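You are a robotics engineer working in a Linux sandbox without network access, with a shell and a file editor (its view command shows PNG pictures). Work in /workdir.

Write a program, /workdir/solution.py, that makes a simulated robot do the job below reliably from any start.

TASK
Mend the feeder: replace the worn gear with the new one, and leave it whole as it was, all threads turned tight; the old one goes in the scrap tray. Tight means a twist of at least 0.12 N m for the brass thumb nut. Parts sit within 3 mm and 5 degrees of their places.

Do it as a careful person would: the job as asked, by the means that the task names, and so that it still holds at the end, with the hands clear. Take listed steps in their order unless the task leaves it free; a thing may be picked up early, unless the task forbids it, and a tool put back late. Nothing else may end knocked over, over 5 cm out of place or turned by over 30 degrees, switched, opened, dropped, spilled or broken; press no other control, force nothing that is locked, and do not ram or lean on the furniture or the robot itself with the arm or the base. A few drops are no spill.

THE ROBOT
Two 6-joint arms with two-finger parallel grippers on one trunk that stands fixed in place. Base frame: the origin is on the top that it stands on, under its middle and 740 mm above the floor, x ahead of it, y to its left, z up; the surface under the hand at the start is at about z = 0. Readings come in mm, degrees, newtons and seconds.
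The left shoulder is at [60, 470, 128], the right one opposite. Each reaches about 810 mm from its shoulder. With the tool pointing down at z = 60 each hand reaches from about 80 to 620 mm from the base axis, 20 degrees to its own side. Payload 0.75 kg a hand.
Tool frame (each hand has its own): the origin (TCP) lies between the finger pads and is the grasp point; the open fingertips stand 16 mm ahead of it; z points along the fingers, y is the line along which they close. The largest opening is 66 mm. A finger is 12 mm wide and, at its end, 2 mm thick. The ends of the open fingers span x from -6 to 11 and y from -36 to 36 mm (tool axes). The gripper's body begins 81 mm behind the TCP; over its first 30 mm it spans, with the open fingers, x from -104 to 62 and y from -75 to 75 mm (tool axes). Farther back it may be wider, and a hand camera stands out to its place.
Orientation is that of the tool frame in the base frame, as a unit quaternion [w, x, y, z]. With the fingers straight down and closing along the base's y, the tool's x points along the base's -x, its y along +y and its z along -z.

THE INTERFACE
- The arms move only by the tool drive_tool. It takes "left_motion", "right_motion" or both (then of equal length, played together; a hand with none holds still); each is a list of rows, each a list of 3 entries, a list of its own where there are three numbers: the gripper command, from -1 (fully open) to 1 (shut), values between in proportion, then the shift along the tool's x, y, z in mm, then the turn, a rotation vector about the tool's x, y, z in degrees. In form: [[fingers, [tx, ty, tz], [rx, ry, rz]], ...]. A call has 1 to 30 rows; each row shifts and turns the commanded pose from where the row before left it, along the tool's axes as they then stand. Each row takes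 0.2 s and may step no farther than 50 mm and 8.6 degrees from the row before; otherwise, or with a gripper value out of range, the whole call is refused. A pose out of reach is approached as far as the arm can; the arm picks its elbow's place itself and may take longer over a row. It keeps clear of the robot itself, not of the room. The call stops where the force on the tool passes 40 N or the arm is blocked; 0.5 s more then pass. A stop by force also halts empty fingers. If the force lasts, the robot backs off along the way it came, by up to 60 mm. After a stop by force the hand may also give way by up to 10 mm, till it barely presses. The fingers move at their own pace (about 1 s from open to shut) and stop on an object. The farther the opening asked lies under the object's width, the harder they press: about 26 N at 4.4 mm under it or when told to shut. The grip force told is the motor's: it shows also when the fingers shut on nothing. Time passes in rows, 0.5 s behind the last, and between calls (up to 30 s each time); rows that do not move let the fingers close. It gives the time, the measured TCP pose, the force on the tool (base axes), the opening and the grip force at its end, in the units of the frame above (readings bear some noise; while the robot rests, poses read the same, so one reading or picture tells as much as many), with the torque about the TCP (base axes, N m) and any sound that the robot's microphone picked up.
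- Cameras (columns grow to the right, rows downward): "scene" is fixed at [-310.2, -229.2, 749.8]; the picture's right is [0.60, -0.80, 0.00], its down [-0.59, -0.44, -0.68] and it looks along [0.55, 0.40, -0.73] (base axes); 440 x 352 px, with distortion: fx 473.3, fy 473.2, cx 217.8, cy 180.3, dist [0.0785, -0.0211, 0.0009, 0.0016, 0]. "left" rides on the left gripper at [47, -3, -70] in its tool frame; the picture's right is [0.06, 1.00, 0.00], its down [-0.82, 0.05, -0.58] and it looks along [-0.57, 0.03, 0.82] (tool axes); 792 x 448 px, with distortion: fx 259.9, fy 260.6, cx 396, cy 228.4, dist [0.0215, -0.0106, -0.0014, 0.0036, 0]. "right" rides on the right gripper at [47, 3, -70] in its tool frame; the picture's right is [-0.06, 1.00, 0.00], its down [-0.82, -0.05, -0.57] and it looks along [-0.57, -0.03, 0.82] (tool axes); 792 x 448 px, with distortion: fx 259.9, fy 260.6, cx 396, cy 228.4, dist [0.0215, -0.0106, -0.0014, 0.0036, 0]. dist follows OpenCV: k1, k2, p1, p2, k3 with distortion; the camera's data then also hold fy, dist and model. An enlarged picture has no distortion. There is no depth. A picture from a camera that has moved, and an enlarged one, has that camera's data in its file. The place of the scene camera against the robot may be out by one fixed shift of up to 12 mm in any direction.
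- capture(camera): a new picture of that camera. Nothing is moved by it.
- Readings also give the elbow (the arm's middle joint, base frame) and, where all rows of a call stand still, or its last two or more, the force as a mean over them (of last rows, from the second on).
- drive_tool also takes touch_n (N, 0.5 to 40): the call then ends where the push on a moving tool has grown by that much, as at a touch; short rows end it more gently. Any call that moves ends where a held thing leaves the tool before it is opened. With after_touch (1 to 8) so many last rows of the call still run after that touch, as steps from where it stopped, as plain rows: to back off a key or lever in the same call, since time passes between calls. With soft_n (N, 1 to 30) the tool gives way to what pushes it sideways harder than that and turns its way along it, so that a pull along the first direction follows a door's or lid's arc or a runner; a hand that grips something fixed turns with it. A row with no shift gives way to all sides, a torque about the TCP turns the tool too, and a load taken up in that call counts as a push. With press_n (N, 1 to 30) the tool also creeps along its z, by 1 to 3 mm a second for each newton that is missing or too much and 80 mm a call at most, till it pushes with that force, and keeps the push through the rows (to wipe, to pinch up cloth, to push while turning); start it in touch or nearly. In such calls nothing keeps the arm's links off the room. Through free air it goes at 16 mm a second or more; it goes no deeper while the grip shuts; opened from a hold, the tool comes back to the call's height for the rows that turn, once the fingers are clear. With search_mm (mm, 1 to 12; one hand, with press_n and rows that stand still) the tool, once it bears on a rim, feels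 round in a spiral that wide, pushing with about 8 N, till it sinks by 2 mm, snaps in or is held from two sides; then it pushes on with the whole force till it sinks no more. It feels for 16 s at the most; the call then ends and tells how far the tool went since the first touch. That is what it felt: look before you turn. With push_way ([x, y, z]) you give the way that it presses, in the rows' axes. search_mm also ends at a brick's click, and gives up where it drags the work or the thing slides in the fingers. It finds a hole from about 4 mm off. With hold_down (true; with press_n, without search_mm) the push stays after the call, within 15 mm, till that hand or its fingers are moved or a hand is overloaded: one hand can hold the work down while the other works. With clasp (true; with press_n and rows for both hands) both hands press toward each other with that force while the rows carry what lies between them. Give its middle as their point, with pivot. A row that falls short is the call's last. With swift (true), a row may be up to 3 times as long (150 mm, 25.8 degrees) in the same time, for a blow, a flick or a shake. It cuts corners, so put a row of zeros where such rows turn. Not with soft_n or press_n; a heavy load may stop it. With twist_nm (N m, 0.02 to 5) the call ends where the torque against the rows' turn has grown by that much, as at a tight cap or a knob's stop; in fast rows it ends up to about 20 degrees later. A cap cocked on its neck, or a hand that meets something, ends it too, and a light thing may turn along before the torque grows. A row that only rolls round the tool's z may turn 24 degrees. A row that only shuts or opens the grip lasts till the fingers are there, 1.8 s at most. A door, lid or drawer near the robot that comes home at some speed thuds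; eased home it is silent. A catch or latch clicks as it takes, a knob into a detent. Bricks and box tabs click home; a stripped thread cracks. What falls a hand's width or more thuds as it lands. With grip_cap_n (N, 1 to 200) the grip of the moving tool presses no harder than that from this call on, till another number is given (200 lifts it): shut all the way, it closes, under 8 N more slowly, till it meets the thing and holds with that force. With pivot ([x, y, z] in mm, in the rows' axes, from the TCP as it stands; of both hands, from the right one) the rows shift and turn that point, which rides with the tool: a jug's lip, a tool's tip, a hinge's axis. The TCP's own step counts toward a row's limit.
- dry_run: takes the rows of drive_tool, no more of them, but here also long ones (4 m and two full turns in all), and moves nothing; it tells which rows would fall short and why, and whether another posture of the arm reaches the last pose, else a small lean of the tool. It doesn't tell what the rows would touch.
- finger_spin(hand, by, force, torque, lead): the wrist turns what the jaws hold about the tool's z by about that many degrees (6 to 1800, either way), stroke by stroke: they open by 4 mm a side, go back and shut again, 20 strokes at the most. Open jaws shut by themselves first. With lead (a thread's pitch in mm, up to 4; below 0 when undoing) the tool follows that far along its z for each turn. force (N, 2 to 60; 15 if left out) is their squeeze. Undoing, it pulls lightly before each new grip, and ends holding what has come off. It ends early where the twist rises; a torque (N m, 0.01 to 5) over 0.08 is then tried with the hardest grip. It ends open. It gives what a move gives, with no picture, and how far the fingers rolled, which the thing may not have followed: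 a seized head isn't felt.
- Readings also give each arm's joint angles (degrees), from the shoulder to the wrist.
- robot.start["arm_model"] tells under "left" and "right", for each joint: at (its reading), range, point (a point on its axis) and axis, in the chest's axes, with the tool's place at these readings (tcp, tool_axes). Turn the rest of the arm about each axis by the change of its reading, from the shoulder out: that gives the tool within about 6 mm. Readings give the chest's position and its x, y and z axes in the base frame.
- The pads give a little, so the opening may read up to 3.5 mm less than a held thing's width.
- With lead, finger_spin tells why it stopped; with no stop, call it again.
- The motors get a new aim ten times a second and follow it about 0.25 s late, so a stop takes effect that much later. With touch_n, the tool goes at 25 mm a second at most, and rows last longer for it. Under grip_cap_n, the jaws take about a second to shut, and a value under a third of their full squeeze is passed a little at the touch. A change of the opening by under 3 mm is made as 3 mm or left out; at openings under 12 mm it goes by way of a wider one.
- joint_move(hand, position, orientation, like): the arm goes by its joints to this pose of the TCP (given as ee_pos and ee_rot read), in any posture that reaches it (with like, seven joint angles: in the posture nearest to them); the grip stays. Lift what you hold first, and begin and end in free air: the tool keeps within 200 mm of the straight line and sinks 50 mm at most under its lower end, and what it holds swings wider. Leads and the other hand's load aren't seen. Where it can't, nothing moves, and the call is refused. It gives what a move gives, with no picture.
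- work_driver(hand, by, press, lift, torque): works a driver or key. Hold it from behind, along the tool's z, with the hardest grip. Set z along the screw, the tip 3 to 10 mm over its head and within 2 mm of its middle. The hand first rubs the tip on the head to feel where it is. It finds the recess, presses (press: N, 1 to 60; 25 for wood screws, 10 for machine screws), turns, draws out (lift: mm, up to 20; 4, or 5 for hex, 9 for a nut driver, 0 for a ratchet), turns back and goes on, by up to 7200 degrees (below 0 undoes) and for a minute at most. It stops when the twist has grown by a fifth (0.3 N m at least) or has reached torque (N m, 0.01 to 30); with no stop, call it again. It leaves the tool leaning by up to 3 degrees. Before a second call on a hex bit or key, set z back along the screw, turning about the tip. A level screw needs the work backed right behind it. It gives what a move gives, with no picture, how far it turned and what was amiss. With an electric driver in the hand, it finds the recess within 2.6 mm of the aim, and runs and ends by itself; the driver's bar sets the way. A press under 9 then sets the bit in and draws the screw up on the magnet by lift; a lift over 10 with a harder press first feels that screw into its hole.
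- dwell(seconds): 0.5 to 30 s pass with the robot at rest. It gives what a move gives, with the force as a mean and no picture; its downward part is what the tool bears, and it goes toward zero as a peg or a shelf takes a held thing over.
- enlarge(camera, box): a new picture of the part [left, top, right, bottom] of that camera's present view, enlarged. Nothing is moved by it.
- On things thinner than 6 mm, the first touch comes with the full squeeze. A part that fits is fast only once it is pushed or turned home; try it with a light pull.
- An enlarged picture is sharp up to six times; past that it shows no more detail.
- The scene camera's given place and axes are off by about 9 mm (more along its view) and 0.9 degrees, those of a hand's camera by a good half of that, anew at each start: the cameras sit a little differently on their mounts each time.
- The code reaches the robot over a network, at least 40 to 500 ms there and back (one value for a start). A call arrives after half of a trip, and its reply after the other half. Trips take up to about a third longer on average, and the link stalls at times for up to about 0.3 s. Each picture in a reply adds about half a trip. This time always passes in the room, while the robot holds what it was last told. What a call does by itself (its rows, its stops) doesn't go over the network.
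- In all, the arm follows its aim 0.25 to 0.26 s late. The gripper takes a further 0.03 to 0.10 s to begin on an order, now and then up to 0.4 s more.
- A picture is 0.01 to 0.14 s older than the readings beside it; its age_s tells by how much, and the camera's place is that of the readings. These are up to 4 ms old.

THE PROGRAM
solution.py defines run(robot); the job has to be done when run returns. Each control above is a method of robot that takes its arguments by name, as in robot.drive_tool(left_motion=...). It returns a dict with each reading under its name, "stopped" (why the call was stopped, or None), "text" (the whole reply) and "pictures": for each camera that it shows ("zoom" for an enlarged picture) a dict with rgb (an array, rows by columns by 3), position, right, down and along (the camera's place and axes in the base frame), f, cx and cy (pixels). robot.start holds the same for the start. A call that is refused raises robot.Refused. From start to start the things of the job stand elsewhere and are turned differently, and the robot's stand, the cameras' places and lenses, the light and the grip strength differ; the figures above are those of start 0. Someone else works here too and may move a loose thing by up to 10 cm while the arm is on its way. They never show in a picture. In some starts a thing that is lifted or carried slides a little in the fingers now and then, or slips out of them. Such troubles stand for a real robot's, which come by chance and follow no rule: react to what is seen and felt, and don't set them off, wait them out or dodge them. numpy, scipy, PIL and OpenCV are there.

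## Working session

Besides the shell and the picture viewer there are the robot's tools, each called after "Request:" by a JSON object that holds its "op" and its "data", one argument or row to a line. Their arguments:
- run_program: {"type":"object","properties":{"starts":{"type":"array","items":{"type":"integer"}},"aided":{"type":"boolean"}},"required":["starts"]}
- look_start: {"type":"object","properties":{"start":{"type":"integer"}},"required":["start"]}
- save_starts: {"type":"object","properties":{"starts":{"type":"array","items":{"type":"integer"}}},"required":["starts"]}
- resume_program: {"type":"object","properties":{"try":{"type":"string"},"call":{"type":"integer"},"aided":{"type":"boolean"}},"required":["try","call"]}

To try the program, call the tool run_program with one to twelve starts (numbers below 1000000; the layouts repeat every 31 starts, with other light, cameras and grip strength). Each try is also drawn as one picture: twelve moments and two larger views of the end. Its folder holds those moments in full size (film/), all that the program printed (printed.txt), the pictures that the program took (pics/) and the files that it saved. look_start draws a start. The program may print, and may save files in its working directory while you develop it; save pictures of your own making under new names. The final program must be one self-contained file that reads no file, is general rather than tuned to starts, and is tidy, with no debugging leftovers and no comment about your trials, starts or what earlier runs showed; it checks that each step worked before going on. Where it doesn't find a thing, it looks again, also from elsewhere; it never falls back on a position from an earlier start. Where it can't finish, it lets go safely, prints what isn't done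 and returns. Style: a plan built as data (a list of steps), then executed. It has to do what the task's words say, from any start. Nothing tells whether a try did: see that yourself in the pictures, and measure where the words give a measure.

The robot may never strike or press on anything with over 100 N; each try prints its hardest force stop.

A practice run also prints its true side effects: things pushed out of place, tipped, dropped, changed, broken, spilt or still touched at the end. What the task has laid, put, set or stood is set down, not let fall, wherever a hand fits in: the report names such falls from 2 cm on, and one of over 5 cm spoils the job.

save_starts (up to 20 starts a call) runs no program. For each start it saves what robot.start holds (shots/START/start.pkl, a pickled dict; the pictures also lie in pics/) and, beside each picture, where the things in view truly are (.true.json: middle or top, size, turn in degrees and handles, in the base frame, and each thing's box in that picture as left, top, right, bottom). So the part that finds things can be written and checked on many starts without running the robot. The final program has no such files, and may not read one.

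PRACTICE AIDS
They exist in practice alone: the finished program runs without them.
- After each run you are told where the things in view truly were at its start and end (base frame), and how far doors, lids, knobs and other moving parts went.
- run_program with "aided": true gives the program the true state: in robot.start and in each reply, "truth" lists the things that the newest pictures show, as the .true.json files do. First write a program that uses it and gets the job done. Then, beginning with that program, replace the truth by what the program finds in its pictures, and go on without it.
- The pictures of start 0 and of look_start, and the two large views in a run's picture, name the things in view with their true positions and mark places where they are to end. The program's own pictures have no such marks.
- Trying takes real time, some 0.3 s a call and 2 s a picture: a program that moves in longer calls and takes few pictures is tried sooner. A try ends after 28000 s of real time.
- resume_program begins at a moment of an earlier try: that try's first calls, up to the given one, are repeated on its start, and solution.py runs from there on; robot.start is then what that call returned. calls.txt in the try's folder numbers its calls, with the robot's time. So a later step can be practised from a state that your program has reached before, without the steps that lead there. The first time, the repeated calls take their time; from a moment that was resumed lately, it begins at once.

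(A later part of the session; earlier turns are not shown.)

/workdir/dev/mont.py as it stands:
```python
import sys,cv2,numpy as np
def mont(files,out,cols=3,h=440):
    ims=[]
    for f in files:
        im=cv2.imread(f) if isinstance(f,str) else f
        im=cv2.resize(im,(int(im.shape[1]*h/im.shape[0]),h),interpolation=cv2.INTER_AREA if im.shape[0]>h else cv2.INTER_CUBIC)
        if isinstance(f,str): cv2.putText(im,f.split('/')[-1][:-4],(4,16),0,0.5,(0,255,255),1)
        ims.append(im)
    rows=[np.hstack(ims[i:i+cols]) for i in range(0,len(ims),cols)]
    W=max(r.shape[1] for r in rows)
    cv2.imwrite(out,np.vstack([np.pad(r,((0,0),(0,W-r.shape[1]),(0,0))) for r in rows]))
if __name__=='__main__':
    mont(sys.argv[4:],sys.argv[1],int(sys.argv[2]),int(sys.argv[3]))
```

```bash
cd /workdir; sed -n 1,330p src/g_job.py
```

```text
# ---------------------------------------------------------------- the steps of the job

THREAD = 5.5                        # turns, and mm, from a nut's seat to the end of its thread
NUT_OPENING = 29.5
TIGHT = 0.12 + 0.08                 # N m as read: the twist asked for and the wrist's own friction
FIRM = 0.26                         # N m as read: where the tightening stops
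ASKEW = 15.0                        # degrees by which the feeder may stay turned
ASIDES = [(0, 0)] * 3 + [(0.8, 0), (-0.8, 0), (0, 0), (0, 0.7), (0, -0.7), (1.5, 0), (-1.5, 0)]


class Job(Bench):

    def calibrate(self):
        """Learn where each camera sits on its hand and how much the joints stick."""
        for arm in self.arms:
            self.unfold(arm)
        for arm in self.arms:
            for yaw in (0, -60, 60, 120):
                self.travel(arm, shift(150, 170 * arm.sign, OVERVIEW) @ turn(z=yaw * arm.sign) @ DOWN)
                if calibrate_camera(arm):
                    break
            else:
                raise Trouble(f"the {arm.side} camera does not show the fingers")
            arm.measure_friction()

    def survey(self):
        """Find the feeder, the tray, the new gear and the bare parts of the table."""
        if not self.found:
            self.find(self.feeder)
        for arm in self.arms:
            if self.watch(arm, self.feeder.centre[:3, 3], 130):
                self.look_at_feeder(arm, 50)
        self.redraw_chart()
        self.find(self.tray, fresh=False)
        self.find(self.things["new gear"], fresh=False)

    # ---- taking up and setting down

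    def close_in(self, arm, goal, limit=8.0, **tolerances):
        if norm(arm.settle(goal, **tolerances)[:3]) > limit:
            raise Trouble(f"something is in the {arm.side} hand's way")

    def approach(self, arm, target, goal):
        """Come to 20 mm short of goal(), measuring the target's place on the way."""
        self.travel(arm, arm.short_of(goal(), 60))
        self.look_at(arm, target, 25)
        arm.move(arm.short_of(goal(), 24), speed=8)
        self.close_in(arm, arm.short_of(goal(), 20), across=1.5, along=4, tries=3)
        self.look_at(arm, target, 0 if target is self.feeder else 6)

    def best_grip(self, arm, thing):
        """The least awkward way for an arm to take a thing, as (cost, grip, opening, release)."""
        pose, seated = thing.pose, thing.on is self.feeder
        options = []
        for grip in thing.grips(pose) if thing.rest_in(pose).angle == 0 else ():
            later = self.cost(arm, self.feeder.pose @ thing.seat @ grip) if thing.period else 0
            options.append((min(later, 300), grip, thing.pinch + (12 if seated else 16), None))
        for grip, width, release in () if seated else thing.makeshifts(pose):
            tipped = release @ inv(grip)
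            askew = min(lean(tipped) + 0.5 * thing.falls_to(tipped).angle, 195) + 0.3 * lean(pose @ grip @ DOWN)
            options.append((100 + askew + 400 * (arm is thing.cramped), grip, width + 11, release))
        best = np.inf, None, None, None
        for cost, grip, opening, release in sorted(options, key=lambda option: option[0]):
            tool = pose @ grip
            if cost < best[0]:
                cost += self.cost(arm, tool) + 50 * sum(
                    abs(tool[:3, 1] @ failed[:3, 1]) > 0.77 and lean(inv(tool) @ failed) < 10
                    for failed in thing.failed_grips if apart(tool, failed) < 20)
            if cost < best[0] and not seated:
                cost += 25 * max(0, 7 - self.finger_room(thing, tool, opening)) + 25 * max(0, 4 - self.clearance(tool))
            if cost < best[0]:
                best = cost, grip, opening, release
        return best

    def best_arm(self, thing, handicaps):
        costs = {arm: self.best_grip(arm, thing)[0] + min(handicaps[arm], 1000) for arm in self.arms}
        arm = min(costs, key=lambda arm: costs[arm] + 0.2 * norm(thing.pose[:2, 3] - arm.shoulder[:2]))
        if not np.isfinite(costs[arm]):
            raise Trouble(f"no arm reaches the {thing.name}")
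        return arm

    def seize(self, arm, thing):
        """Shut the fingers on a thing where it is. Gives the pose aimed at, the grip and the release."""
        seated = thing.on is self.feeder
        _, grip, opening, release = self.best_grip(arm, thing)
        goal = lambda: (thing.pose if seated else thing.trued(thing.pose)) @ grip
        DEBUG("  grip cost", _, "slant", lean(goal() @ DOWN), "rest", thing.rest_in(thing.pose).angle, "to", release is not None and lean(release @ inv(grip)), "room", self.finger_room(thing, goal(), opening))
        thing.failed_grips.append(goal())
        arm.grip(opening)
        self.approach(arm, thing.on or thing, goal)
        self.close_in(arm, goal() @ shift(z=-17), 8 if release is None else 5.5, across=1.2, along=4, tries=4)
        arm.move(goal(), speed=4)
        miss = arm.settle(goal(), across=1.0, along=1.5)
        DEBUG("  take", thing.name, miss, arm.push)
        if norm(miss[:2]) > (2.5 if release is None else 4.5) or abs(miss[2]) > 4:
            raise Trouble(f"the fingers do not get round the {thing.name}")
        arm.grip(0)
        DEBUG("  opening", arm.opening)
        if arm.opening < EMPTY or release is None and abs(arm.opening - thing.pinch) > 2.5:
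            raise Lost(thing, "is not between the fingers")
        if release is None and apart(arm.pose, goal()) > 7:
            raise Trouble(f"the fingers slide along the {thing.name} as they shut")
        return goal(), grip, release

    def take(self, arm, thing):
        """Grip a thing and lift it clear."""
        height = thing.peg + 8 if thing.on is self.feeder else 6
        if thing.on is None and apart(thing.centre, self.feeder.pose) < 75:
            height = max(height, FEEDER.corners[:, 2].max() - thing.spot[2])
        self.note_held(arm, thing, *self.seize(arm, thing))
        arm.rise(height, speed=3)
        self.lift_off(arm)

    def note_held(self, arm, thing, goal, grip, release=None):
        """Reckon how a thing sits in fingers that were meant to shut at the goal."""
        if not thing.period and release is None:
            grip = thing.grip @ shift(*(grip[:3, :3].T @ (grip - thing.grip)[:3, 3]))
        x, _, z = (inv(arm.pose) @ goal)[:3, 3]
        thing.on, thing.local, arm.held = arm, shift(x, 0, z) @ inv(grip), thing
        thing.release, thing.farther, thing.failed_grips, thing.board = release, 0.0, [], np.zeros((0, 3))

    def lift_off(self, arm):
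        arm.move(arm.short_of(arm.pose, 20 if arm.held.release is None else 50), speed=8)
        if arm.held.release is None and not self.look_in_hand(arm):
            raise Trouble(f"the {arm.held.name} does not sit well in the fingers")

    def let_go(self, arm, on, opening):
        """Open the fingers, draw them off and see where the thing stays."""
        thing = arm.held
        arm.ease()
        thing.put(on, thing.pose)
        arm.grip(opening)
        arm.move(arm.pose @ shift(z=-22), speed=5)
        if on:
            self.look_at_feeder(arm)
        if thing.release is None:
            self.look_at(arm, thing, 5)
        elif not self.confirm(thing, thing.pose):
            raise Lost(thing)

    def set_down(self, arm, place):
        """Stand the held thing on what is at this place."""
        thing = arm.held
        goal = place @ thing.stance @ inv(thing.local)
        arm.move(shift(z=14) @ goal, speed=10)
        arm.settle(shift(z=8) @ goal, across=3, along=4, tries=2)
        if not arm.lower(arm.pose[2, 3] - goal[2, 3] + 15):
            raise Trouble(f"nothing bears the {thing.name}")
        DEBUG("  down", thing.name, thing.spot, lean(thing.pose))
        self.let_go(arm, None, arm.opening + 16)

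    def park(self, arm, arms):
        """Stand the held thing on a bare part of the table, after a fresh look at it."""
        thing = arm.held
        for _ in range(4):
            place = self.free_place(thing, arms)
            if place is None and thing.release is not None:     # leave it, as it lies, for the other arm to tip back
                hands = [rest.pose @ inv(thing.local) for rest in thing.stable]
                thing.release, thing.cramped, arms = min(hands, key=lambda hand: lean(hand @ DOWN)), arm, self.arms
                place = self.free_place(thing, arms)
            if place is None:
                break
            tool = place @ thing.stance @ inv(thing.local)
            self.travel(arm, arm.above(plumb(tool), 70))
            if thing.release is None:
                self.look_in_hand(arm)
            shot = Shot.of(arm, apply(place @ thing.stance, thing.shape.corners), 30)
            self.chart.note(shot, self.scenery(shot))
            DEBUG("  room", self.room_for(thing, place[None])[0], KEEP(shot, None, None))
            if self.room_for(thing, place[None])[0] > 0:
                if lean(tool @ DOWN) > 10:                          # the wrist may have to roll a long way round
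                    self.travel(arm, arm.above(tool, 40))
                return self.set_down(arm, place)
        self.overlook()
        self.redraw_chart()
        raise Trouble(f"there is no free place for the {thing.name}")

    def hold(self, thing, target):
        """Get a thing upright into a hand that reaches the target with it, by way of the table if need be."""
        fitness = {arm: self.reach(arm, thing, target) for arm in self.arms}
        able = [arm for arm in self.arms if np.isfinite(fitness[arm])]
        if not able:
            raise Trouble(f"no arm reaches the place for the {thing.name}")
        for _ in range(7):
            if thing.on is self.feeder and thing.shape is NUT:
                self.unscrew(thing)
            elif thing.on not in self.arms:
                self.take(self.best_arm(thing, fitness), thing)
            if thing.on in able and thing.release is None:
                return thing.on
            self.park(thing.on, self.arms if thing.release is None else [thing.on])
        raise Trouble(f"the {thing.name} cannot be got into the right hand")

    def reach(self, arm, thing, pose):
        return min(self.cost(arm, pose @ grip) for grip in thing.grips(pose))

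    def set_aside(self, thing):
        if thing.on is not None or apart(thing.centre, self.feeder.pose) < 75:
            arm = self.hold(thing, self.feeder.pose @ thing.seat)
            self.park(arm, [arm])

    def scrap(self, thing):
        floor = lambda: level(self.tray.pose, 4)
        if not self.in_tray(thing):
            arm = self.hold(thing, floor())
            spin = min(range(0, 360, 30), key=lambda spin: self.cost(arm, floor() @ turn(z=spin) @ inv(thing.local)))
            self.travel(arm, arm.above(floor() @ turn(z=spin) @ inv(thing.local), 130))
            self.look_at(arm, self.tray, 25)
            arm.move(shift(z=45) @ floor() @ turn(z=spin) @ inv(thing.local), speed=20)
            self.look_in_hand(arm)
            self.set_down(arm, floor() @ turn(z=spin))
            self.look_at(arm, self.tray, 5)
        if not self.in_tray(thing):
            raise Trouble(f"the {thing.name} is not in the tray")

    # ---- putting parts on their pegs

    def offset(self, thing, spin=0):
        """How far a part is from its seat."""
        return twist(inv(self.feeder.pose @ thing.seat @ turn(z=spin)) @ thing.pose)

    def over_seat(self, thing, spin, height):
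        """The pose of the hand that holds a part so high over its seat."""
        return self.feeder.pose @ thing.seat @ turn(z=spin) @ shift(z=height) @ inv(thing.local)

    def touch_peg(self, arm, spin, aside):
        """Aim the held part's bore at its peg and lower it lightly. Gives its height over the seat."""
        thing = arm.held
        self.look_in_hand(arm)
        bore = thing.local[:3, 3]
        goal = lambda: self.over_seat(thing, spin, thing.peg + 3) @ shift(*aside)
        arm.move(shift(z=1.5) @ goal(), speed=4)
        for _ in range(3):
            arm.settle(goal(), bore, across=0.45, along=1.5, tilt=0.8, tries=6)
            self.look_at_feeder(arm)
            miss = arm.gap(goal() @ shift(*bore), arm.pose @ shift(*bore))
            DEBUG("  aim", aside, miss)
            if norm(miss[:2]) < 0.6 and miss[2] > -2.5:
                break
        if not arm.lower(self.offset(thing)[2] - thing.peg + 4, force=4, step=1.5):
            arm.lower(max(12, thing.peg + 2), force=6)
        self.look_at_feeder(arm)
        self.look_in_hand(arm)
        DEBUG("  landed", self.offset(thing, spin), arm.push, TRUTH(arm))
        return self.offset(thing)[2]

    def rests_on_peg(self, arm):
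        """The peg's height tells the held part's distance from the camera better than its size does."""
        thing = arm.held
        seen = inv(arm.eye) @ thing.pose
        slope = (arm.eye @ recede(seen, thing, 1) - thing.pose)[2, 3]
        farther = np.clip(thing.farther + (thing.peg - self.offset(thing)[2]) / slope, -4, 4)
        thing.put(arm, arm.eye @ recede(seen, thing, farther - thing.farther))
        thing.farther = farther
        DEBUG("  felt", farther, self.offset(thing))

    def fit(self, thing):
        """Slide a part down its peg and leave it on its seat."""
        if thing.on is not self.feeder or not self.sits_home(thing):
            arm = self.hold(thing, self.feeder.pose @ thing.seat)
            spin = min(range(0, 360, thing.period or 180), key=lambda spin:
                       self.cost(arm, self.over_seat(thing, spin, 0)) + 0.2 * spin * bool(thing.period))
            self.approach(arm, self.feeder, lambda: self.over_seat(thing, spin, thing.peg))
            for aside in ASIDES:
                height = self.touch_peg(arm, spin, aside)
                if height < 3 and norm(self.offset(thing)[:2]) < 3:
                    break
                if height > thing.peg - 3.5:
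                    self.rests_on_peg(arm)
                arm.ease()
                arm.rise(thing.peg + 4 - height, speed=3)
            else:
                raise Trouble(f"the {thing.name} does not go onto its peg")
            self.let_go(arm, self.feeder, thing.pinch + 12)
            if not self.sits_home(thing):
                raise Trouble(f"the {thing.name} does not sit in its place")
        thing.local = thing.seat

    def sits_home(self, thing):
        off = inv(thing.seat) @ thing.local
        DEBUG("  seated", twist(off))
        askew = abs(wrap(heading(off), thing.period)) if thing.period else 0
        return norm(off[:3, 3]) < (2.2 if thing.period else 3) and lean(off) < 4 and askew < 4

    # ---- the nuts

    def sector(self, arm, nut):
        """The widest turn of the hand round a stud, as the headings at its anticlockwise and clockwise ends."""
        stud = (self.feeder.pose @ nut.seat)[:3, 3]
        natural = np.degrees(np.arctan2(*(stud - arm.shoulder)[1::-1]))
        best = run = []
        for yaw in natural + np.arange(-150, 151, 10):
            tool = shift(*stud) @ turn(z=yaw) @ nut.grip
            x, y, _ = apply(tool, HAND).T
            run = run + [yaw] if np.hypot(x, y).min() > min(40, norm(stud[:2]) - 82) else []
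            best = max(best, run, key=len)
        return best[-1], best[0]

    def set_height(self, nut, height):
        nut.on, nut.local = self.feeder, nut.seat @ shift(z=np.clip(height, 0, THREAD))

    def gauge(self, arm, nut):
        """See where the feeder stands and how high a nut is on its stud."""
        reckoned = nut.local
        self.look_at(arm, nut, 5, self.look_at_feeder(arm))
        off, nut.local = self.offset(nut), reckoned
        DEBUG("  nut at", off, "reckoned", self.offset(nut)[2], TRUTH(arm))
        if norm(off[:2]) > 3:
            raise Lost(nut, "is not on its stud")
        if abs(off[2] - self.offset(nut)[2]) > 1.2:
            self.set_height(nut, off[2])
        return off[2]

    def wrench_pose(self, nut, yaw):
        """The hand on a nut, with the fingertips high enough to pass the cover's knob."""
        return shift(*nut.pose[:3, 3]) @ shift(z=max(0, 2.5 - self.offset(nut)[2])) @ turn(z=yaw) @ nut.grip

    def reach_nut(self, arm, nut, yaw):
        """Bring the open fingers round a nut on its stud."""
        arm.grip(NUT_OPENING)
        self.approach(arm, self.feeder, lambda: self.wrench_pose(nut, yaw))
        self.close_in(arm, shift(z=15) @ self.wrench_pose(nut, yaw), across=1.2, along=4, tries=4)
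        arm.move(self.wrench_pose(nut, yaw), speed=4)

    def grip_nut(self, arm, nut, yaw):
        self.gauge(arm, nut)
        if apart(arm.pose, self.wrench_pose(nut, yaw)) > 6:
            raise Trouble(f"the fingers have left the {nut.name}")
```

```bash
cd /workdir; sed -n 330,540p src/g_job.py; cat src/c_view.py
```

```text
            raise Trouble(f"the fingers have left the {nut.name}")
        arm.settle(self.wrench_pose(nut, yaw), across=0.7, along=1.5, tilt=0.9, tries=7)
        arm.grip(0)
        DEBUG("  grip", arm.gap(self.wrench_pose(nut, yaw), arm.pose), arm.opening)
        if abs(arm.opening - nut.pinch) > 2.5:
            raise Trouble(f"the fingers missed the {nut.name}")

    def turn_back(self, arm, wrist):
        """Let go of a nut and roll the wrist back to this reading for the next stroke."""
        arm.grip(NUT_OPENING)
        for _ in range(4):
            if (inv(self.feeder.pose) @ arm.pose)[2, 3] - FINGERTIP < 94:
                arm.rise(2)
        arm.roll(arm.sign * (arm.joints[5] - wrist))

    def caught(self, arm):
        """Pull lightly at the held nut to learn whether the thread holds it."""
        nut, height, pushes = arm.held, arm.pose[2, 3], [0.0]
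        for _ in range(16):
            arm.nod(-1.5)
            pushes.append(arm.push)
            DEBUG("    pull", arm.pose[2, 3] - height, arm.push)
            if arm.pose[2, 3] > height + 3.5 or np.mean(pushes[-2:]) < -9:
                break
        self.look_at_feeder(arm)
        self.look_in_hand(arm)
        DEBUG("  pulled", self.offset(nut), arm.push, TRUTH(arm))
        arm.ease()
        return self.offset(nut)[2] < nut.peg + 0.7

    def unscrew(self, nut):
        """Turn a nut off its stud and lift it clear."""
        if nut.on is not self.feeder:
            return
        arm = self.nearest_arm(nut.pose)
        last, first = self.sector(arm, nut)
        self.reach_nut(arm, nut, first)
        for _ in range(int((THREAD + 3) * 360 / (last - first))):
            self.grip_nut(arm, nut, first)
            wrist = arm.joints[5]
            arm.roll(first - last)
            height = self.offset(nut)[2] + (last - first) / 360
            self.set_height(nut, height)
            if height > THREAD + 0.15:
                self.note_held(arm, nut, self.wrench_pose(nut, last), nut.grip)
                if not self.caught(arm):
                    arm.rise(8, speed=4)
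                    return self.lift_off(arm)
                self.set_height(nut, THREAD)
            self.turn_back(arm, wrist)
        raise Trouble(f"the {nut.name} does not come off")

    def start_nut(self, nut):
        """Set a nut on its stud and turn it until the thread holds it."""
        arm = self.hold(nut, self.feeder.pose @ nut.seat)
        first, last = self.sector(arm, nut)
        spin = first - heading(self.feeder.pose)
        self.approach(arm, self.feeder, lambda: self.over_seat(nut, spin, nut.peg))
        for aside in ASIDES:
            self.touch_peg(arm, spin, aside)
            if norm(self.offset(nut)[:2]) > 1.3:
                self.rests_on_peg(arm)
                arm.ease()
                arm.rise(4, speed=3)
                continue
            wrist = arm.joints[5]
            arm.roll(first - last, 12)
            if self.caught(arm):
                self.set_height(nut, THREAD - (first - last) / 360)
                return self.turn_back(arm, wrist)
            arm.rise(3, speed=3)
            arm.roll(last - first)
        raise Trouble(f"the {nut.name} does not catch its thread")

    def wrench(self, arm):
        """Turn on in small steps. Gives the greatest twist, as the mean of two readings in a row."""
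        greatest = 0.0
        for _ in range(14):
            before = -arm.torque
            arm.roll(2)
            DEBUG("    tight", arm.joints[5], arm.torque)
            greatest = max(greatest, (before - arm.torque) / 2)
            if greatest > FIRM:
                break
        return greatest

    def screw_down(self, nut):
        """Run a nut down its stud and turn it tight."""
        if nut.on is not self.feeder:
            self.start_nut(nut)
        arm = min(self.arms, key=lambda arm: apart(arm.pose, nut.pose))
        if apart(arm.pose, nut.pose) > 5 or arm.pose[2, 3] > nut.pose[2, 3] + 30:
            arm = self.nearest_arm(nut.pose)
            self.reach_nut(arm, nut, self.sector(arm, nut)[0])
        first, last = self.sector(arm, nut)
        sweep = first - last - 30
        for _ in range(int((THREAD + 3) * 360 / sweep)):
            self.grip_nut(arm, nut, first)
            height, wrist = self.offset(nut)[2], arm.joints[5]
            stopped = arm.roll(sweep, 24 if height > sweep / 360 + 0.6 else 8, twist_nm=0.08)
            tight = stopped and self.wrench(arm) > TIGHT
            self.set_height(nut, height - abs(arm.joints[5] - wrist) / 360)
            DEBUG("  stroke", abs(arm.joints[5] - wrist), arm.torque, arm.push, self.offset(nut)[2])
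            if tight:
                arm.grip(NUT_OPENING)
                arm.rise(16, speed=5)
                if self.gauge(arm, nut) > 1.5:
                    raise Trouble(f"the {nut.name} sticks before it is down")
                return self.set_height(nut, 0)
            self.turn_back(arm, wrist)
        if self.gauge(arm, nut) > 1.5:
            self.unscrew(nut)
        raise Trouble(f"the {nut.name} does not get tight")

    def straighten(self, handle):
        """Turn the feeder back by a fast part if it has gone round with the nuts."""
        feeder = self.feeder
        angle = heading(inv(feeder.found_at) @ feeder.pose)
        if abs(angle) > ASKEW:
            arm = self.best_arm(handle, dict.fromkeys(self.arms, 0))
            self.seize(arm, handle)
            arm.roll(angle, 4)
            feeder.local = feeder.pose @ turn(z=-angle)
            arm.grip(handle.pinch + 12)
            arm.rise(25, speed=5)
            self.look_at_feeder(arm, 20)
            if abs(heading(inv(feeder.found_at) @ feeder.pose)) > ASKEW:
                raise Trouble("the feeder stands askew")

    # ---- carrying out the plan

    def withdraw(self):
        for arm in self.arms:
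            self.go_home(arm)

    def back_off(self, arm):
        """Get a hand out of whatever it is in. It keeps what it holds, but for a nut on its stud."""
        thing = arm.held
        if thing and thing.shape is NUT and self.found and norm(self.offset(thing)[:2]) < 2 and \
                self.offset(thing)[2] < thing.peg:
            self.set_height(thing, THREAD)
            arm.held = None
        if arm.held is None:
            arm.grip(min(WIDEST, arm.opening + 8) if arm.asked == 0 else arm.asked)
        if arm.pose[2, 3] < TRAVEL - 10:
            try:
                arm.move(arm.short_of(arm.pose, 35), speed=4)
            except Unreachable:                 # short rows fail while the command lies too near the robot's body
                arm.move(arm.short_of(arm.pose, 44), speed=45)

    def carry_out(self, action, *names):
        """Do one step, looking for what gets lost and trying again. Gives the last trouble if it fails."""
        trouble, lost = None, []
        for self.retries in range(6):
            try:
                for arm in self.arms if trouble else ():
                    self.back_off(arm)
                while lost:
                    self.find(lost[-1])
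                    lost.pop()
                return action(self, *(self.things[name] for name in names))
            except self.troubles as error:
                print(f"Trouble: {error}.")
                trouble = error
                if isinstance(error, Lost) and error.thing not in lost:
                    lost.append(error.thing)
        return trouble

    def give_up(self):
        """Set down what the hands hold and draw them clear, as far as that can be done."""
        for arm in self.arms:
            for action in (self.back_off, lambda arm: arm.held and self.park(arm, [arm]), self.go_home):
                try:
                    action(arm)
                except self.troubles as error:
                    print(f"Trouble: {error}.")


PLAN = [
    (Job.calibrate,),
    (Job.survey,),
    (Job.unscrew, "first nut"),
    (Job.set_aside, "first nut"),
    (Job.unscrew, "second nut"),
    (Job.set_aside, "second nut"),
    (Job.set_aside, "cover"),
    (Job.set_aside, "lever"),
    (Job.scrap, "worn gear"),
    (Job.fit, "new gear"),
    (Job.fit, "lever"),
    (Job.fit, "cover"),
    (Job.start_nut, "first nut"),
    (Job.screw_down, "first nut"),
    (Job.start_nut, "second nut"),
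    (Job.screw_down, "second nut"),
    (Job.straighten, "cover"),
    (Job.withdraw,),
]


def run(robot):
    job = Job(robot)
    for index, step in enumerate(PLAN):
        if job.carry_out(*step):
            job.give_up()
            print("Not done:", "; ".join(" ".join([action.__name__, *names]) for action, *names in PLAN[index:]))
            return
    print("The feeder is mended.")


# ---------------------------------------------------------------- fitting shapes to pictures

def tone(rgb):
    """Brightness and two colour contrasts, whose differences hardly depend on the light."""
    log = np.log(np.asarray(rgb, np.float32) + 14)
    return np.stack([log.mean(-1) * 0.6, log[..., 0] - log[..., 1], log[..., 1] - log[..., 2]], -1)


def expected_steps():
    """For each inner and outer material, the ways in which the tone may step across their edge."""
    steps = np.zeros((len(MATERIALS), len(MATERIALS), 4, 3), np.float32)
    for i, inner in enumerate(COLOURS.values()):
        for k, outer in enumerate(COLOURS.values()):
            ways = [unit(tone(b) - tone(a)) for a in inner for b in outer] if i != k else [(1, 0, 0), (-1, 0, 0)]
            steps[i, k] = (ways * 4)[:4]
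    return steps


STEPS = expected_steps()


class View:
    """A picture without distortion. Poses of things in it are given in the camera's frame."""

    def __init__(self, picture):
        self.rgb = picture["rgb"]
        self.f, self.centre = picture["f"], np.array([picture["cx"], picture["cy"]])
        if picture.get("dist") is not None:
            cx, cy = self.centre
            lens = np.array([[self.f, 0, cx], [0, picture["fy"], cy], [0, 0, 1]])
            ideal = np.array([[self.f, 0, cx], [0, self.f, cy], [0, 0, 1]])
            self.rgb = cv2.undistort(self.rgb, lens, np.array(picture["dist"], float), None, ideal)
        axes = np.array([picture["right"], picture["down"], picture["along"]]).T
        self.pose = frame(picture["position"], Rotation.from_matrix(axes).as_matrix())
        self.size = np.array(self.rgb.shape[1::-1])
        self.smooth = cv2.GaussianBlur(self.rgb.astype(np.float32), (0, 0), 0.9)
        self.coarse = {}

    def project(self, points):
        return self.f * points[..., :2] / np.maximum(points[..., 2:], 1.0) + self.centre

    def rays(self, pixels):
        flat = (np.asarray(pixels, float) - self.centre) / self.f
        return np.concatenate([flat, np.ones_like(flat[..., :1])], -1)

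    def inside(self, pixels, margin=0):
        return ((pixels >= margin) & (pixels <= self.size - 1 - margin)).all(-1)

    def colours(self, pixels):
        pixels = np.asarray(pixels, np.float32)
        return cv2.remap(self.smooth, pixels[..., 0], pixels[..., 1], cv2.INTER_LINEAR, None, cv2.BORDER_REPLICATE)

    def sharpness(self, pixels, reach):
        """The steepest step in brightness near these pixels; the edge of a shadow is soft."""
        light = cv2.GaussianBlur(tone(self.smooth)[..., 0], (0, 0), 1.0)
        steep = cv2.morphologyEx(light, cv2.MORPH_GRADIENT, np.ones((4, 4)))
        steep = cv2.dilate(steep, np.ones((2 * int(reach) + 1,) * 2))
        return cv2.remap(steep, *np.float32(np.moveaxis(pixels, -1, 0)), cv2.INTER_NEAREST)

    def ripple(self, lines, pose):
        """How much the brightness varies along most of these lines on a thing."""
        light = tone(self.colours(self.project(apply(pose, lines))))[..., 0]
        return np.percentile(np.abs(light - cv2.blur(light, (11, 1))).mean(1), 30)

    def cast(self, pixels, things):
        """Depth and material of what the (shape, pose) pairs show at these pixels."""
        rays = self.rays(pixels)
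        depth, material = np.full(len(rays), np.inf), np.zeros(len(rays), int)
        for shape, pose in things:
            d, m = shape.hit(inv(pose)[:3, 3], rays @ pose[:3, :3])
            material[d < depth] = m[d < depth]
            depth = np.minimum(d, depth)
        return depth, material

    def outline(self, shape, pose, others=()):
        """The shape's edge points that should show, each with its normal, tone steps and weight."""
        sight = unit(inv(pose)[:3, 3] - shape.points)
        facing0, facing1 = (sight * shape.n0).sum(1), (sight * shape.n1).sum(1)
        contour = (facing0 * facing1 < 0) & (shape.kind != 2)
        crease = (shape.kind == 1) & (facing0 > 0.1) & (facing1 > 0.1)
        keep = np.flatnonzero(contour | crease | ((shape.kind == 2) & (facing1 > 0.3)))
        outward = unit(np.cross(shape.tangents[keep], sight[keep]))
        away = shape.n0[keep] + contour[keep, None] * shape.n1[keep]
        outward *= np.sign((outward * away).sum(1))[:, None]
        points = shape.points[keep] + outward * shape.rounding[keep, None]
        seen = apply(pose, points)
        pixels = self.project(seen)
        ahead = unit(self.project(apply(pose, points + 0.1 * shape.tangents[keep])) - pixels)
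        normals = ahead[:, ::-1] * [1, -1]
        normals *= np.sign(((self.project(apply(pose, points + 0.1 * outward)) - pixels) * normals).sum(1))[:, None]
        gap = np.maximum(2.5, 0.45 * self.f / seen[:, 2:] * (0.8 + shape.rounding[keep, None] / 2))
        depth, material = self.cast(np.vstack([pixels - gap * normals, pixels + gap * normals]),
                                    [(shape, pose), *others])
        (inner_depth, outer_depth), (inner, outer) = np.split(depth, 2), np.split(material, 2)
        own, line = shape.material[keep], contour[keep]
        good = self.inside(pixels, 5) & (seen[:, 2] > 10) & (inner == own) & (inner_depth > seen[:, 2] - 6)
        good &= np.where(line, (outer != own) & (outer_depth > seen[:, 2] - 0.5), outer == own)
        outer = np.where(shape.kind[keep] == 2, MATERIALS.index("hole"), outer)
        slant = np.sqrt(1 - (shape.tangents[keep] * sight[keep]).sum(1) ** 2)
        weights = shape.weight[keep] * slant * np.where(crease[keep], 0.5, 1.0)
        return points[good], normals[good], STEPS[own[good], outer[good]], weights[good], keep[good]

    def find_edges(self, pixels, normals, steps, reach):
        """Offset along each normal of the likeliest edge within reach, and how clear it is (0 to 1)."""
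        n = int(np.ceil(reach)) + 4
        offsets = np.arange(-n, n + 1)
        line = pixels[:, None] + offsets[None, :, None] * normals[:, None]
        side = 1.5 * (normals[:, ::-1] * [1, -1])[:, None]
        profile = (self.colours(line - side) + self.colours(line) + self.colours(line + side)) / 3
        tones = tone(profile)
        change = tones[:, 2:] - tones[:, :-2]
        size = np.linalg.norm(change, axis=-1) + 1e-6
        along = np.einsum("nkc,nwc->nkw", change, steps).max(-1).clip(0)
        score = along * along / size
        peak = np.zeros(score.shape, bool)
        peak[:, 3:-3] = ((score >= np.roll(score, 1, 1)) & (score >= np.roll(score, -1, 1)))[:, 3:-3]
        merit = peak * score / (score + 0.12) * np.exp(-0.5 * (offsets[1:-1] / reach) ** 2)
        rows, best = np.arange(len(pixels)), merit.argmax(1).clip(3, 2 * n - 5)
        window = profile[rows[:, None], best[:, None] + np.arange(-2, 5)]
        rise = np.einsum("nkc,nc->nk", np.diff(window, axis=1), unit(window[:, 5] - window[:, 1])).clip(0)
        rise = (rise - 0.3 * rise.max(1, keepdims=True)).clip(0) + 1e-6
        found = offsets[best + 1] + rise @ np.arange(-2.5, 3) / rise.sum(1)
        return found, (peak[rows, best] * (score[rows, best] - 0.015) / 0.05).clip(0, 1)

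    def fit(self, shape, pose, spread, others=(), reaches=(12, 8, 5, 3, 2.5), prior=None, about=np.eye(4)):
        """Refine a pose to the edges; spread says how far off it may be along and about the axes of "about".

        Returns the pose, the share of the outline that lies on edges, and the pose's covariance."""
        prior = pose if prior is None else prior
        carry = np.kron(np.eye(2), about[:3, :3].T)
        carry[:3, 3:] = np.radians(about[:3, :3].T @ np.cross(np.eye(3), about[:3, 3]).T)
        stiffness = carry.T @ np.diag(1 / np.asarray(spread, float) ** 2) @ carry
        share, information = 0.0, stiffness
        for reach in reaches:
            points, normals, steps, weights, _ = self.outline(shape, pose, others)
            if len(points) < 8:
                return pose, 0.0, np.linalg.inv(stiffness)
            pixels = self.project(apply(pose, points))
            found, clear = self.find_edges(pixels, normals, steps, reach)
            targets = pixels + found[:, None] * normals
            for width in np.geomspace(reach * 0.6, max(0.7, reach * 0.2), 5):
                seen = apply(pose, points)
                misses = ((targets - self.project(seen)) * normals).sum(1)
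                pull = np.c_[normals, -(normals * seen[:, :2]).sum(1) / seen[:, 2]] * self.f / seen[:, 2:]
                pull = pull @ pose[:3, :3]
                jacobian = np.c_[pull, np.radians(np.cross(points, pull))]
                trust = weights * clear / (1 + (misses / width) ** 2) ** 2 / (2.5 * width) ** 2
                information = jacobian.T @ (jacobian * trust[:, None]) + stiffness
                gradient = jacobian.T @ (trust * misses) + stiffness @ twist(inv(pose) @ prior)
                pose = pose @ untwist(np.linalg.solve(information, gradient))
            share = float((weights * (clear > 0.3) * (np.abs(misses) < 1.5)).sum() / weights.sum())
        return pose, share, np.linalg.inv(information)

    def edge_map(self, cell, sector, ways):
        """On a coarse grid, how clearly (0 to 255) the tone steps in one of these ways towards one of 16 directions."""
        if cell not in self.coarse:
            tones = cv2.GaussianBlur(tone(self.smooth), (0, 0), 0.6 * cell)[::cell, ::cell]
            self.coarse[cell] = np.gradient(tones, axis=(1, 0))
        key = cell, sector, ways.tobytes()
        if key not in self.coarse:
            dx, dy = self.coarse[cell]
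            c, s = np.float32([np.cos(sector * np.pi / 8), np.sin(sector * np.pi / 8)])
            across = np.max(cv2.split(cv2.transform(c * dx + s * dy, ways)), 0)
            lengthwise = np.sqrt(cv2.transform((c * dy - s * dx) ** 2, np.ones((1, 3))))
            self.coarse[key] = (2550 * (across - 0.7 * lengthwise)).clip(0, 255).astype(np.uint8)
        return self.coarse[key]

    def sweep(self, shape, poses, reach, others=(), cell=3):
        """Try each pose at all shifts in the picture up to reach; gives (score, pose), best first."""
        n, results = int(reach / cell) + 1, []
        for pose in poses:
            points, normals, steps, weights, _ = self.outline(shape, pose, others)
            if len(points) < 8:
                continue
            stride = max(1, len(points) // 150)
            cells = np.round(self.project(apply(pose, points)) / cell).astype(int)
            sectors = np.round(np.arctan2(normals[:, 1], normals[:, 0]) * 8 / np.pi).astype(int) % 16
            votes = np.zeros((2 * n + 1, 2 * n + 1), np.float32)
            for (u, v), sector, ways, weight in zip(*(a[::stride] for a in (cells, sectors, steps, weights))):
                window = self.edge_map(cell, sector, ways)[max(0, v - n):v + n + 1, max(0, u - n):u + n + 1]
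                top, left = max(0, n - v), max(0, n - u)
                votes[top:top + window.shape[0], left:left + window.shape[1]] += np.float32(weight / 255) * window
            v, u = np.unravel_index(votes.argmax(), votes.shape)
            middle = apply(pose, points).mean(0)
            moved = self.rays(self.project(middle) + cell * (np.array([u, v]) - n)) * middle[2]
            results.append((votes[v, u] / weights[::stride].sum(), shift(*(moved - middle)) @ pose))
        return sorted(results, key=lambda r: -r[0])

    def locate(self, shape, guesses, slack, spread, others=(), about=np.eye(4), keep=2):
        """The best fit from guesses that may be off by slack (mm) across the line of sight."""
        scale = self.f / max(30, apply(guesses[0], shape.middle)[2])
        cell = int(np.clip(scale * shape.size / 70, 2, 6))
        starts = [pose for _, pose in self.sweep(shape, guesses, slack * scale, others, cell)[:keep]]
        reaches = [*np.geomspace(4 * cell, 3, 4), 2.5]
        fits = [self.fit(shape, pose, spread, others, reaches, about=about) for pose in starts or guesses[:1]]
        return max(fits, key=lambda fit: fit[1])
```

```bash
cd /workdir; cat runs/062_start116/printed.txt; ls runs/062_start116 | head -20; cat dev/t24.py | head -60; cat dev/off.py; cat dev/lib.py; cat dev/pics.py
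```

```text
Trouble: the new gear is not to be seen.
Trouble: the second nut slipped out of the fingers.
Trouble: the second nut is not to be seen.
Trouble: the second nut is not to be seen.
Trouble: the second nut is not to be seen.
Trouble: the second nut is not to be seen.
Trouble: the second nut is not to be seen.
Not done: start_nut second nut; screw_down second nut; straighten cover; withdraw
calls.txt
film
film.png
pics
printed.txt
solution.py
from off import *
import time,re
class FS(Shot):
    def __init__(s,e,arm):s.view=V(e);s.arm=arm;s._eye=e['pose']@e['cam'];s.fingers=finger_shape(round(e['w']))
    eye=property(lambda s:s._eye)
def cases(run):
    last=None
    for l in open(f'/workdir/runs/{run}/debug.txt'):
        if 'identify' in l:last=int(l.split('#')[-1])
        if ' cross ' in l:yield [last]+[int(x) for x in re.findall(r"#(\d+)",l)]
def refit(job,shot,thing,poses,slack,tilt,keep=2):
    others,about=job.scenery(shot,[thing]),shift(*thing.middle)
    seen,share,_=shot.view.locate(thing.shape,[inv(shot.eye)@p for p in poses],slack,[5,5,5,tilt,tilt,tilt],others,about,keep)
    return (2*share-1)*shot.view.outline(thing.shape,seen,others)[3].sum(),shot.eye@seen
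ims=[]
for run in sys.argv[1:]:
  job=job_of(run,7);L=load(run);th=job.things['lever']
  for c in list(cases(run))[:int(40)]:
    e=L[c[0]];arm=job.arms[e['h']=='right'];shots=[FS(L[i],arm) for i in c]
    if len(c)==3:shots[1]._eye=shots[2].eye@L[c[2]]['T']@inv(L[c[1]]['T'])
    job.feeder.local=shots[0].eye@e['things']['feeder'];th.put(None,shots[0].eye@e['T'])
    t=time.time();P=carve(th,shots);res=[]
    for k in range(len(shots)):
      for half in (P[:18],P[18:]) if P else ():
        pose=refit(job,shots[k],th,half,12,8,3)[1]
        for s in shots[k+1:]+shots[:k+1]:pose=refit(job,s,th,[pose],10,5)[1]
        res.append((sum(refit(job,s,th,[pose],15,3)[0] for s in shots),pose))
    res.sort(key=lambda r:-r[0])
    if res:
      b=res[0][1];print(run,c,[round(r[0]) for r in res],apply(b,th.middle),'lean %.0f'%lean(b),'axis z %.2f'%b[2,1],'| carve',apply(P[0],th.middle),'%.2f'%P[0][2,1],'| old',th.centre[:3,3],'%.0f'%lean(th.pose),'%.1fs'%(time.time()-t))
    else:print(run,c,'none')
from lib import *
def DEBUG(*a):print(*a)
class FakeRobot:
    class Refused(Exception):pass
def job_of(run,step=None):
    S=pickle.load(open(f'/workdir/runs/{run}/state.pkl','rb'));r=FakeRobot();r.start=S['start'];job=Job(r)
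    st=S['steps'][max(S['steps']) if step is None else step]['job']
    who=lambda n:None if n is None else job.things.get(n) or job.arms[n=='right']
    for a,d in zip(job.arms,st['arms']):d.pop('limits',0);vars(a).update(d);a.held=who(a.held)
    for n,(on,l) in st['things'].items():job.things[n].on=who(on);job.things[n].local=l
    job.chart.bare=st['bare'];job.chart.low=st.get('above',st['bare']).copy();job.feeder.found_at=st.get('found',job.feeder.local)
    return job
import glob,pickle,sys,json,time
sys.path.insert(0,'/workdir/dev')
for f in sorted(glob.glob('/workdir/src/[a-z]_*.py')): exec(compile(open(f).read(),f,'exec'))
from mont import mont
np.set_printoptions(precision=2,suppress=True,linewidth=200)
def draw(v,things,scale=2,gamma=0.7,hide=(),crop=True):
    im=(255*(v.rgb/255.)**gamma).astype(np.uint8)[:,:,::-1]
    im=cv2.resize(im,None,fx=scale,fy=scale,interpolation=cv2.INTER_CUBIC);allp=[]
    for i,(s,T) in enumerate(things):
        p,n,st,w,k=v.outline(s,T,[t for j,t in enumerate(things) if j!=i]+list(hide))
        if len(p)==0:continue
        px=v.project(apply(T,p));o,c=v.find_edges(px,n,st,2.5);allp.append(px)
        for q,oo,cc in zip(px,o,c):
            col=(0,255,0) if cc>.3 and abs(oo)<1.5 else (255,0,255)
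            cv2.circle(im,tuple(np.round(((q+.5)*scale-.5)*4).astype(int)),4,col,-1,cv2.LINE_AA,2)
    if crop and allp:
        a=np.vstack(allp);lo=np.maximum(0,(a.min(0)-25)*scale).astype(int);hi=((a.max(0)+25)*scale).astype(int)
        im=im[lo[1]:hi[1],lo[0]:hi[0]]
    return im
def ortho(v,T,z,ext=(-60,60,-50,50),s=8):
    xs=np.arange(ext[0],ext[1],1/s);ys=np.arange(ext[3],ext[2],-1/s)
    X,Y=np.meshgrid(xs,ys);px=v.project(apply(T,np.stack([X,Y,X*0+z],-1))).astype(np.float32)
    im=cv2.remap(v.rgb,px[...,0],px[...,1],cv2.INTER_CUBIC)
    im=(255*(im/255.)**0.7).astype(np.uint8)[:,:,::-1].copy()
    for x in range(int(np.ceil(ext[0]/5))*5,ext[1],5):
        for y in range(int(np.ceil(ext[2]/5))*5,ext[3],5):
            cv2.circle(im,(int((x-ext[0])*s),int((ext[3]-y)*s)),1 if (x%10 or y%10) else 2,(255,0,255),-1)
        if x%10==0:cv2.putText(im,str(x),(int((x-ext[0])*s)-8,12),0,.4,(0,255,255),1)
    for y in range(int(np.ceil(ext[2]/10))*10,ext[3],10):cv2.putText(im,str(y),(0,int((ext[3]-y)*s)+4),0,.4,(0,255,255),1)
    return im
class V(View):
    def __init__(s,e):
        s.rgb=cv2.imdecode(e['rgb'],1);s.coarse={};s.f=e['f'];s.centre=e['c'];s.size=np.array(s.rgb.shape[1::-1]);s.smooth=cv2.GaussianBlur(s.rgb.astype(np.float32),(0,0),0.9)
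def load(run):return pickle.load(open(glob.glob(f'/workdir/runs/{run}*/log.pkl')[0],'rb'))
def sheet(ims,cols,h,out='/workdir/tmp/m.png'):
    fs=[]
    for i,im in enumerate(ims):cv2.imwrite(f'/workdir/tmp/d{i}.png',im);fs.append(f'/workdir/tmp/d{i}.png')
    mont(fs,out,cols,h)
import sys,glob,cv2,numpy as np
args=sys.argv[2:];h=300;cols=4
if '-h' in args:i=args.index('-h');h=int(args[i+1]);del args[i:i+2]
if '-c' in args:i=args.index('-c');cols=int(args[i+1]);del args[i:i+2]
fs=sorted(glob.glob(f'/workdir/runs/{sys.argv[1]}/pics/*_zoom.png'),key=lambda f:int(f.split('/')[-1].split('_')[0]))
sel=[]
for a in args:
    lo,hi=(a.split('-')*2)[:2]
    sel+=[f for f in fs if int(lo)<=int(f.split('/')[-1].split('_')[0])<=int(hi)]
ims=[]
for f in sel:
    im=cv2.imread(f);im=(255*(im/255.)**0.8).astype(np.uint8);w=h*16//9
    im=cv2.resize(im,(w,h),interpolation=cv2.INTER_AREA);cv2.putText(im,f.split('/')[-1][:4],(4,16),0,.55,(0,255,255),1);ims.append(im)
while len(ims)%cols:ims.append(ims[0]*0)
cv2.imwrite('/workdir/tmp/m.png',np.vstack([np.hstack(ims[i:i+cols]) for i in range(0,len(ims),cols)]))
```

```bash
cd /workdir; sed -n '735,830p' runs/062_start116/calls.txt | cut -c1-160; cat dev/xh.py; cat dev/x5.py; cat dev/x11.py
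```

```text
735 1100.2 s drive_tool
736 1102.6 s drive_tool
737 1103.4 s drive_tool
738 1106.2 s drive_tool
739 1107.4 s drive_tool
740 1107.5 s enlarge
741 1110.0 s drive_tool
742 1110.0 s enlarge
743 1112.7 s drive_tool
744 1112.8 s enlarge
745 1116.1 s drive_tool
746 1119.0 s drive_tool
747 1119.0 s enlarge
748 1121.5 s drive_tool
749 1121.6 s enlarge
750 1124.3 s drive_tool
751 1124.4 s enlarge
752 1138.7 s drive_tool
753 1142.6 s drive_tool
754 1142.6 s enlarge
755 1146.6 s drive_tool
756 1146.7 s enlarge
757 1152.0 s drive_tool
758 1154.8 s drive_tool
759 1154.9 s enlarge
760 1157.1 s drive_tool
761 1157.2 s enlarge
762 1158.3 s drive_tool
763 1160.7 s drive_tool
764 1161.5 s drive_tool
765 1166.6 s drive_tool
766 1167.8 s drive_tool
767 1167.9 s enlarge
768 1170.4 s drive_tool
769 1170.4 s enlarge
770 1173.1 s drive_tool
771 1173.2 s enlarge
772 1176.5 s drive_tool
773 1179.4 s drive_tool
774 1179.4 s enlarge
775 1181.9 s drive_tool
776 1182.0 s enlarge
777 1184.7 s drive_tool
778 1184.8 s enlarge
779 1198.9 s drive_tool
780 1202.3 s drive_tool
781 1202.4 s enlarge
782 1206.1 s drive_tool
783 1206.2 s enlarge
784 1211.3 s drive_tool
785 1214.3 s drive_tool
786 1214.4 s enlarge
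787 1215.6 s drive_tool
788 1218.0 s drive_tool
789 1218.8 s drive_tool
790 1221.7 s drive_tool
791 1222.8 s drive_tool
792 1222.9 s enlarge
793 1225.4 s drive_tool
794 1225.5 s enlarge
795 1228.2 s drive_tool
796 1228.3 s enlarge
797 1231.6 s drive_tool
798 1234.4 s drive_tool
799 1234.5 s enlarge
800 1237.0 s drive_tool
801 1237.1 s enlarge
802 1239.8 s drive_tool
803 1239.8 s enlarge
804 1254.1 s drive_tool
805 1257.2 s drive_tool
806 1257.3 s enlarge
807 1261.2 s drive_tool
808 1261.3 s enlarge
809 1267.3 s drive_tool
810 1270.0 s drive_tool
811 1270.0 s enlarge
812 1271.2 s drive_tool
813 1273.6 s drive_tool
814 1277.1 s drive_tool
815 1277.9 s drive_tool
816 1279.5 s drive_tool
import pickle,time,traceback,os,glob
np.set_printoptions(precision=2,suppress=True,linewidth=200)
LOG=[];TRACE=[];STATE={};CLOCK=[0]
OUT=open('debug.txt','w')
def DEBUG(*a):
    print('%.0f'%CLOCK[0],*[('%.2f'%x if isinstance(x,(float,np.floating)) else x) for x in a],file=OUT,flush=True)
def KEEP(shot,thing,seen):
    a=shot.arm
    LOG.append(dict(tag=thing.name if thing else 'overview',t=CLOCK[0],h=a.side,rgb=cv2.imencode('.jpg',shot.view.rgb,[1,96])[1],f=shot.view.f,c=shot.view.centre,cam=a.camera,pose=a.pose,w=a.opening,T=seen,
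        things={t.name:inv(a.eye)@t.pose for t in JOB.placed()},held=a.held.name if a.held else None))
    return '#%d'%(len(LOG)-1)
def TRUTH(arm):
    if not AIDED:return ''
    r=arm.robot.capture(camera=arm.side)
    return [(t['name'][-8:],t['centre'],t['yaw'],t['tilt']) for t in r.get('truth',[]) if 'centre' in t and t['centre'][2]>40 and 'leaf' not in t['name']]
class Spy:
    def __init__(s,r):s.r=r;s.start=r.start;s.n=0;s.last=None;s.Refused=r.Refused
    def __getattr__(s,k):
        def f(**kw):
            r=getattr(s.r,k)(**kw);s.n+=1
            if 'clock' in r:
                CLOCK[0]=r['clock'];s.last=r
                for h in('left','right'):
                    if h+'_motion' in kw:
                        a=JOB.arms[h=='right'];m=kw[h+'_motion']
                        TRACE.append('%d t%.1f %s n%d g%.2f %s p%s q%s F%s T%s w%.1f/%.0f %s'%(s.n,r['clock'],h[0],len(m),m[0][0],np.sum([x[1]+x[2] for x in m],0).round(1).tolist(),r[h+'_ee_pos'],np.array(r[h+'_joint angles'])[JOINTS].tolist(),r[h+'_force'],r[h+'_wrist_torque'],r[h+'_grip_width'],r[h+'_grip_force'],r['stopped'] or ''))
                extra=[l for l in r['text'].split('\n') if not l.startswith(('left_','right_','chest','clock','left joints','right joints')) and l.strip()]
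                if extra and k!='capture':DEBUG('    TEXT',' | '.join(extra)[:300])
            return r
        return f
def snapshot(job):
    who=lambda o:None if o is None else o.side if isinstance(o,Arm) else o.name
    return dict(arms=[{k:(who(v) if k=='held' else v) for k,v in vars(a).items() if k not in('robot','lens','limits','stops')} for a in job.arms],
        things={n:(who(t.on),t.local) for n,t in job.things.items()},found=job.feeder.found_at,bare=job.chart.bare.copy(),above=job.chart.low.copy())
def restore(job,st):
    who=lambda n:None if n is None else job.things.get(n) or job.arms[n=='right']
    for a,d in zip(job.arms,st['arms']):d.pop('limits',0);vars(a).update(d);a.held=who(a.held)
    for n,(on,l) in st['things'].items():job.things[n].on=who(on);job.things[n].local=l
    job.chart.bare=st['bare'];job.chart.low=st.get('above',st['bare']).copy();job.feeder.found_at=st.get('found',job.feeder.local)
def begin(robot):
    global JOB,AIDED
    AIDED='truth' in robot.start;spy=Spy(robot);first=0;CLOCK[0]=robot.start['clock']
    if robot.start['clock']>1:
        best=None
        for f in glob.glob('/workdir/runs/*/state.pkl'):
            S=pickle.load(open(f,'rb'))
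            for i,st in S['steps'].items():
                d=abs(st['clock']-robot.start['clock'])+np.abs(np.array(st['q'])-np.r_[robot.start['left_joint angles'],robot.start['right_joint angles']]).max()
                if best is None or d<best[0]:best=(d,S,i,f)
        d,S,first,f=best;print('resume',f,first,d);spy.start=S['start'];JOB=Job(spy);restore(JOB,S['steps'][first]['job'])
        for a in JOB.arms:a.read(robot.start)
    else:JOB=Job(spy)
    STATE.update(start={k:v for k,v in spy.start.items() if k!='truth'},steps={})
    return spy,JOB,first
def mark(spy,job,i):
    r=spy.dwell(seconds=0.5)
    STATE['steps'][i]=dict(clock=r['clock'],q=np.r_[r['left_joint angles'],r['right_joint angles']],job=pickle.loads(pickle.dumps(snapshot(job))))
    DEBUG('== step',i,PLAN[i][0].__name__,PLAN[i][1:],'call',spy.n)
def finish():
    open('trace.txt','w').write('\n'.join(TRACE))
    pickle.dump(LOG,open('log.pkl','wb'));pickle.dump(STATE,open('state.pkl','wb'))
_print=print
def print(*a,**k):
    if 'file' not in k:DEBUG('!!',*a);_print('%.0f'%CLOCK[0],*a)
    else:_print(*a,**k)
def run(robot):
  spy,job,first=begin(robot)
  try:
    for i,step in list(enumerate(PLAN))[first:]:
        mark(spy,job,i)
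        if job.carry_out(*step):
            job.give_up();print('Not done from',i,step[0].__name__,step[1:]);return
    print('mended')
  except Exception:
    print(traceback.format_exc()[-700:])
  finally:finish()
# dev only: drop one part over the feeder again and again, and recover it
def truth_of(arm,key):
    r=arm.robot.capture(camera=arm.side)
    return [(t['centre'],t['yaw'],t['tilt']) for t in r.get('truth',[]) if key in t['name'] and 'centre' in t]
def run(robot):
  spy,job,first=begin(robot)
  try:
    name=PLAN[first][1];thing=job.things[name];rng=np.random.default_rng(int(CLOCK[0]*10)+SEED)
    for k in range(ROUNDS):
        mark(spy,job,first)
        def drop(job,thing):
            arm=job.hold(thing,job.feeder.pose@thing.seat)
            dx,dy=rng.uniform(-1,1,2)*[30,22];z=rng.uniform(100,150)
            spins=[s for s in rng.permutation(12)*30 if job.cost(arm,job.feeder.pose@shift(dx,dy,z)@turn(z=s)@shift(*-thing.middle*[1,1,0])@inv(thing.local))<30]
            spins=spins or [min(range(0,360,30),key=lambda s:job.cost(arm,job.feeder.pose@shift(dx,dy,z)@turn(z=s)@shift(*-thing.middle*[1,1,0])@inv(thing.local)))]
            job.travel(arm,job.feeder.pose@shift(dx,dy,z)@turn(z=spins[0])@shift(*-thing.middle*[1,1,0])@inv(thing.local))
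            if thing.shape is LEVER and rng.random()<.6:arm.drive([arm.aim]*3,grip_cap_n=1)
            DEBUG('!! DROP',name,dx,dy,z)
            pose=thing.pose;arm.grip(arm.opening+8);thing.put(None,pose)
            arm.rise(30);DEBUG('   truth',truth_of(arm,name.split()[-1]))
        if job.carry_out(drop,name):print('cannot drop');return
        t0=time.process_time();c0=CLOCK[0];done=[]
        def again(job,thing):
            if not done:done.append(1);raise Lost(thing,'was dropped')
            DEBUG('   found',thing.centre[:3,3],'lean',lean(thing.pose),'from feeder',(inv(job.feeder.pose)@thing.centre)[:3,3])
            job.set_aside(thing)
        bad=job.carry_out(again,name)
        print('round',k,'FAILED' if bad else 'ok','cpu %.0f'%(time.process_time()-t0),'s %.0f'%(CLOCK[0]-c0))
        if bad:return
    job.withdraw()
  except Exception:
    print(traceback.format_exc()[-700:])
  finally:finish()
SEED=4;ROUNDS=6
_find=Job.find
def find(self,thing,fresh=True):
    try:return _find(self,thing,fresh)
    except Trouble as e:
        if 'cannot be found' in str(e):raise RuntimeError('not found')
        raise
Job.find=find
```

```bash
cd /workdir; python3 dev/pics.py 062_start116 756-765 783-790 809-816 -c 4 -h 250; ls runs/062_start116/pics | sed -n '1,6p'; cat runs/062_start116/pics/758_zoom.json; ls runs/062_start116/pics | grep png | awk -F_ '$1>740 && $1<830' | tr '\n' ' '
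```

```text
000_left.json
000_left.png
000_right.json
000_right.png
000_scene.json
000_scene.png
{"position": [131.4, 184.3, 233.2], "right": [0.968, 0.2501, 0.0188], "down": [0.1867, -0.7688, 0.6117], "along": [0.1675, -0.5887, -0.7909], "f": 962.2, "cx": 388.7, "cy": 687.5, "age_s": 0.103}742_zoom.png 744_zoom.png 746_zoom.png 750_zoom.png 752_zoom.png 754_zoom.png 758_zoom.png 760_zoom.png 763_zoom.png 769_zoom.png 771_zoom.png 773_zoom.png 776_zoom.png 778_zoom.png 780_zoom.png 784_zoom.png 786_zoom.png 789_zoom.png 795_zoom.png 797_zoom.png 799_zoom.png 802_zoom.png 804_zoom.png 806_zoom.png 810_zoom.png 812_zoom.png 815_zoom.png 817_zoom.png 823_zoom.png 825_zoom.png 827_zoom.png 
```

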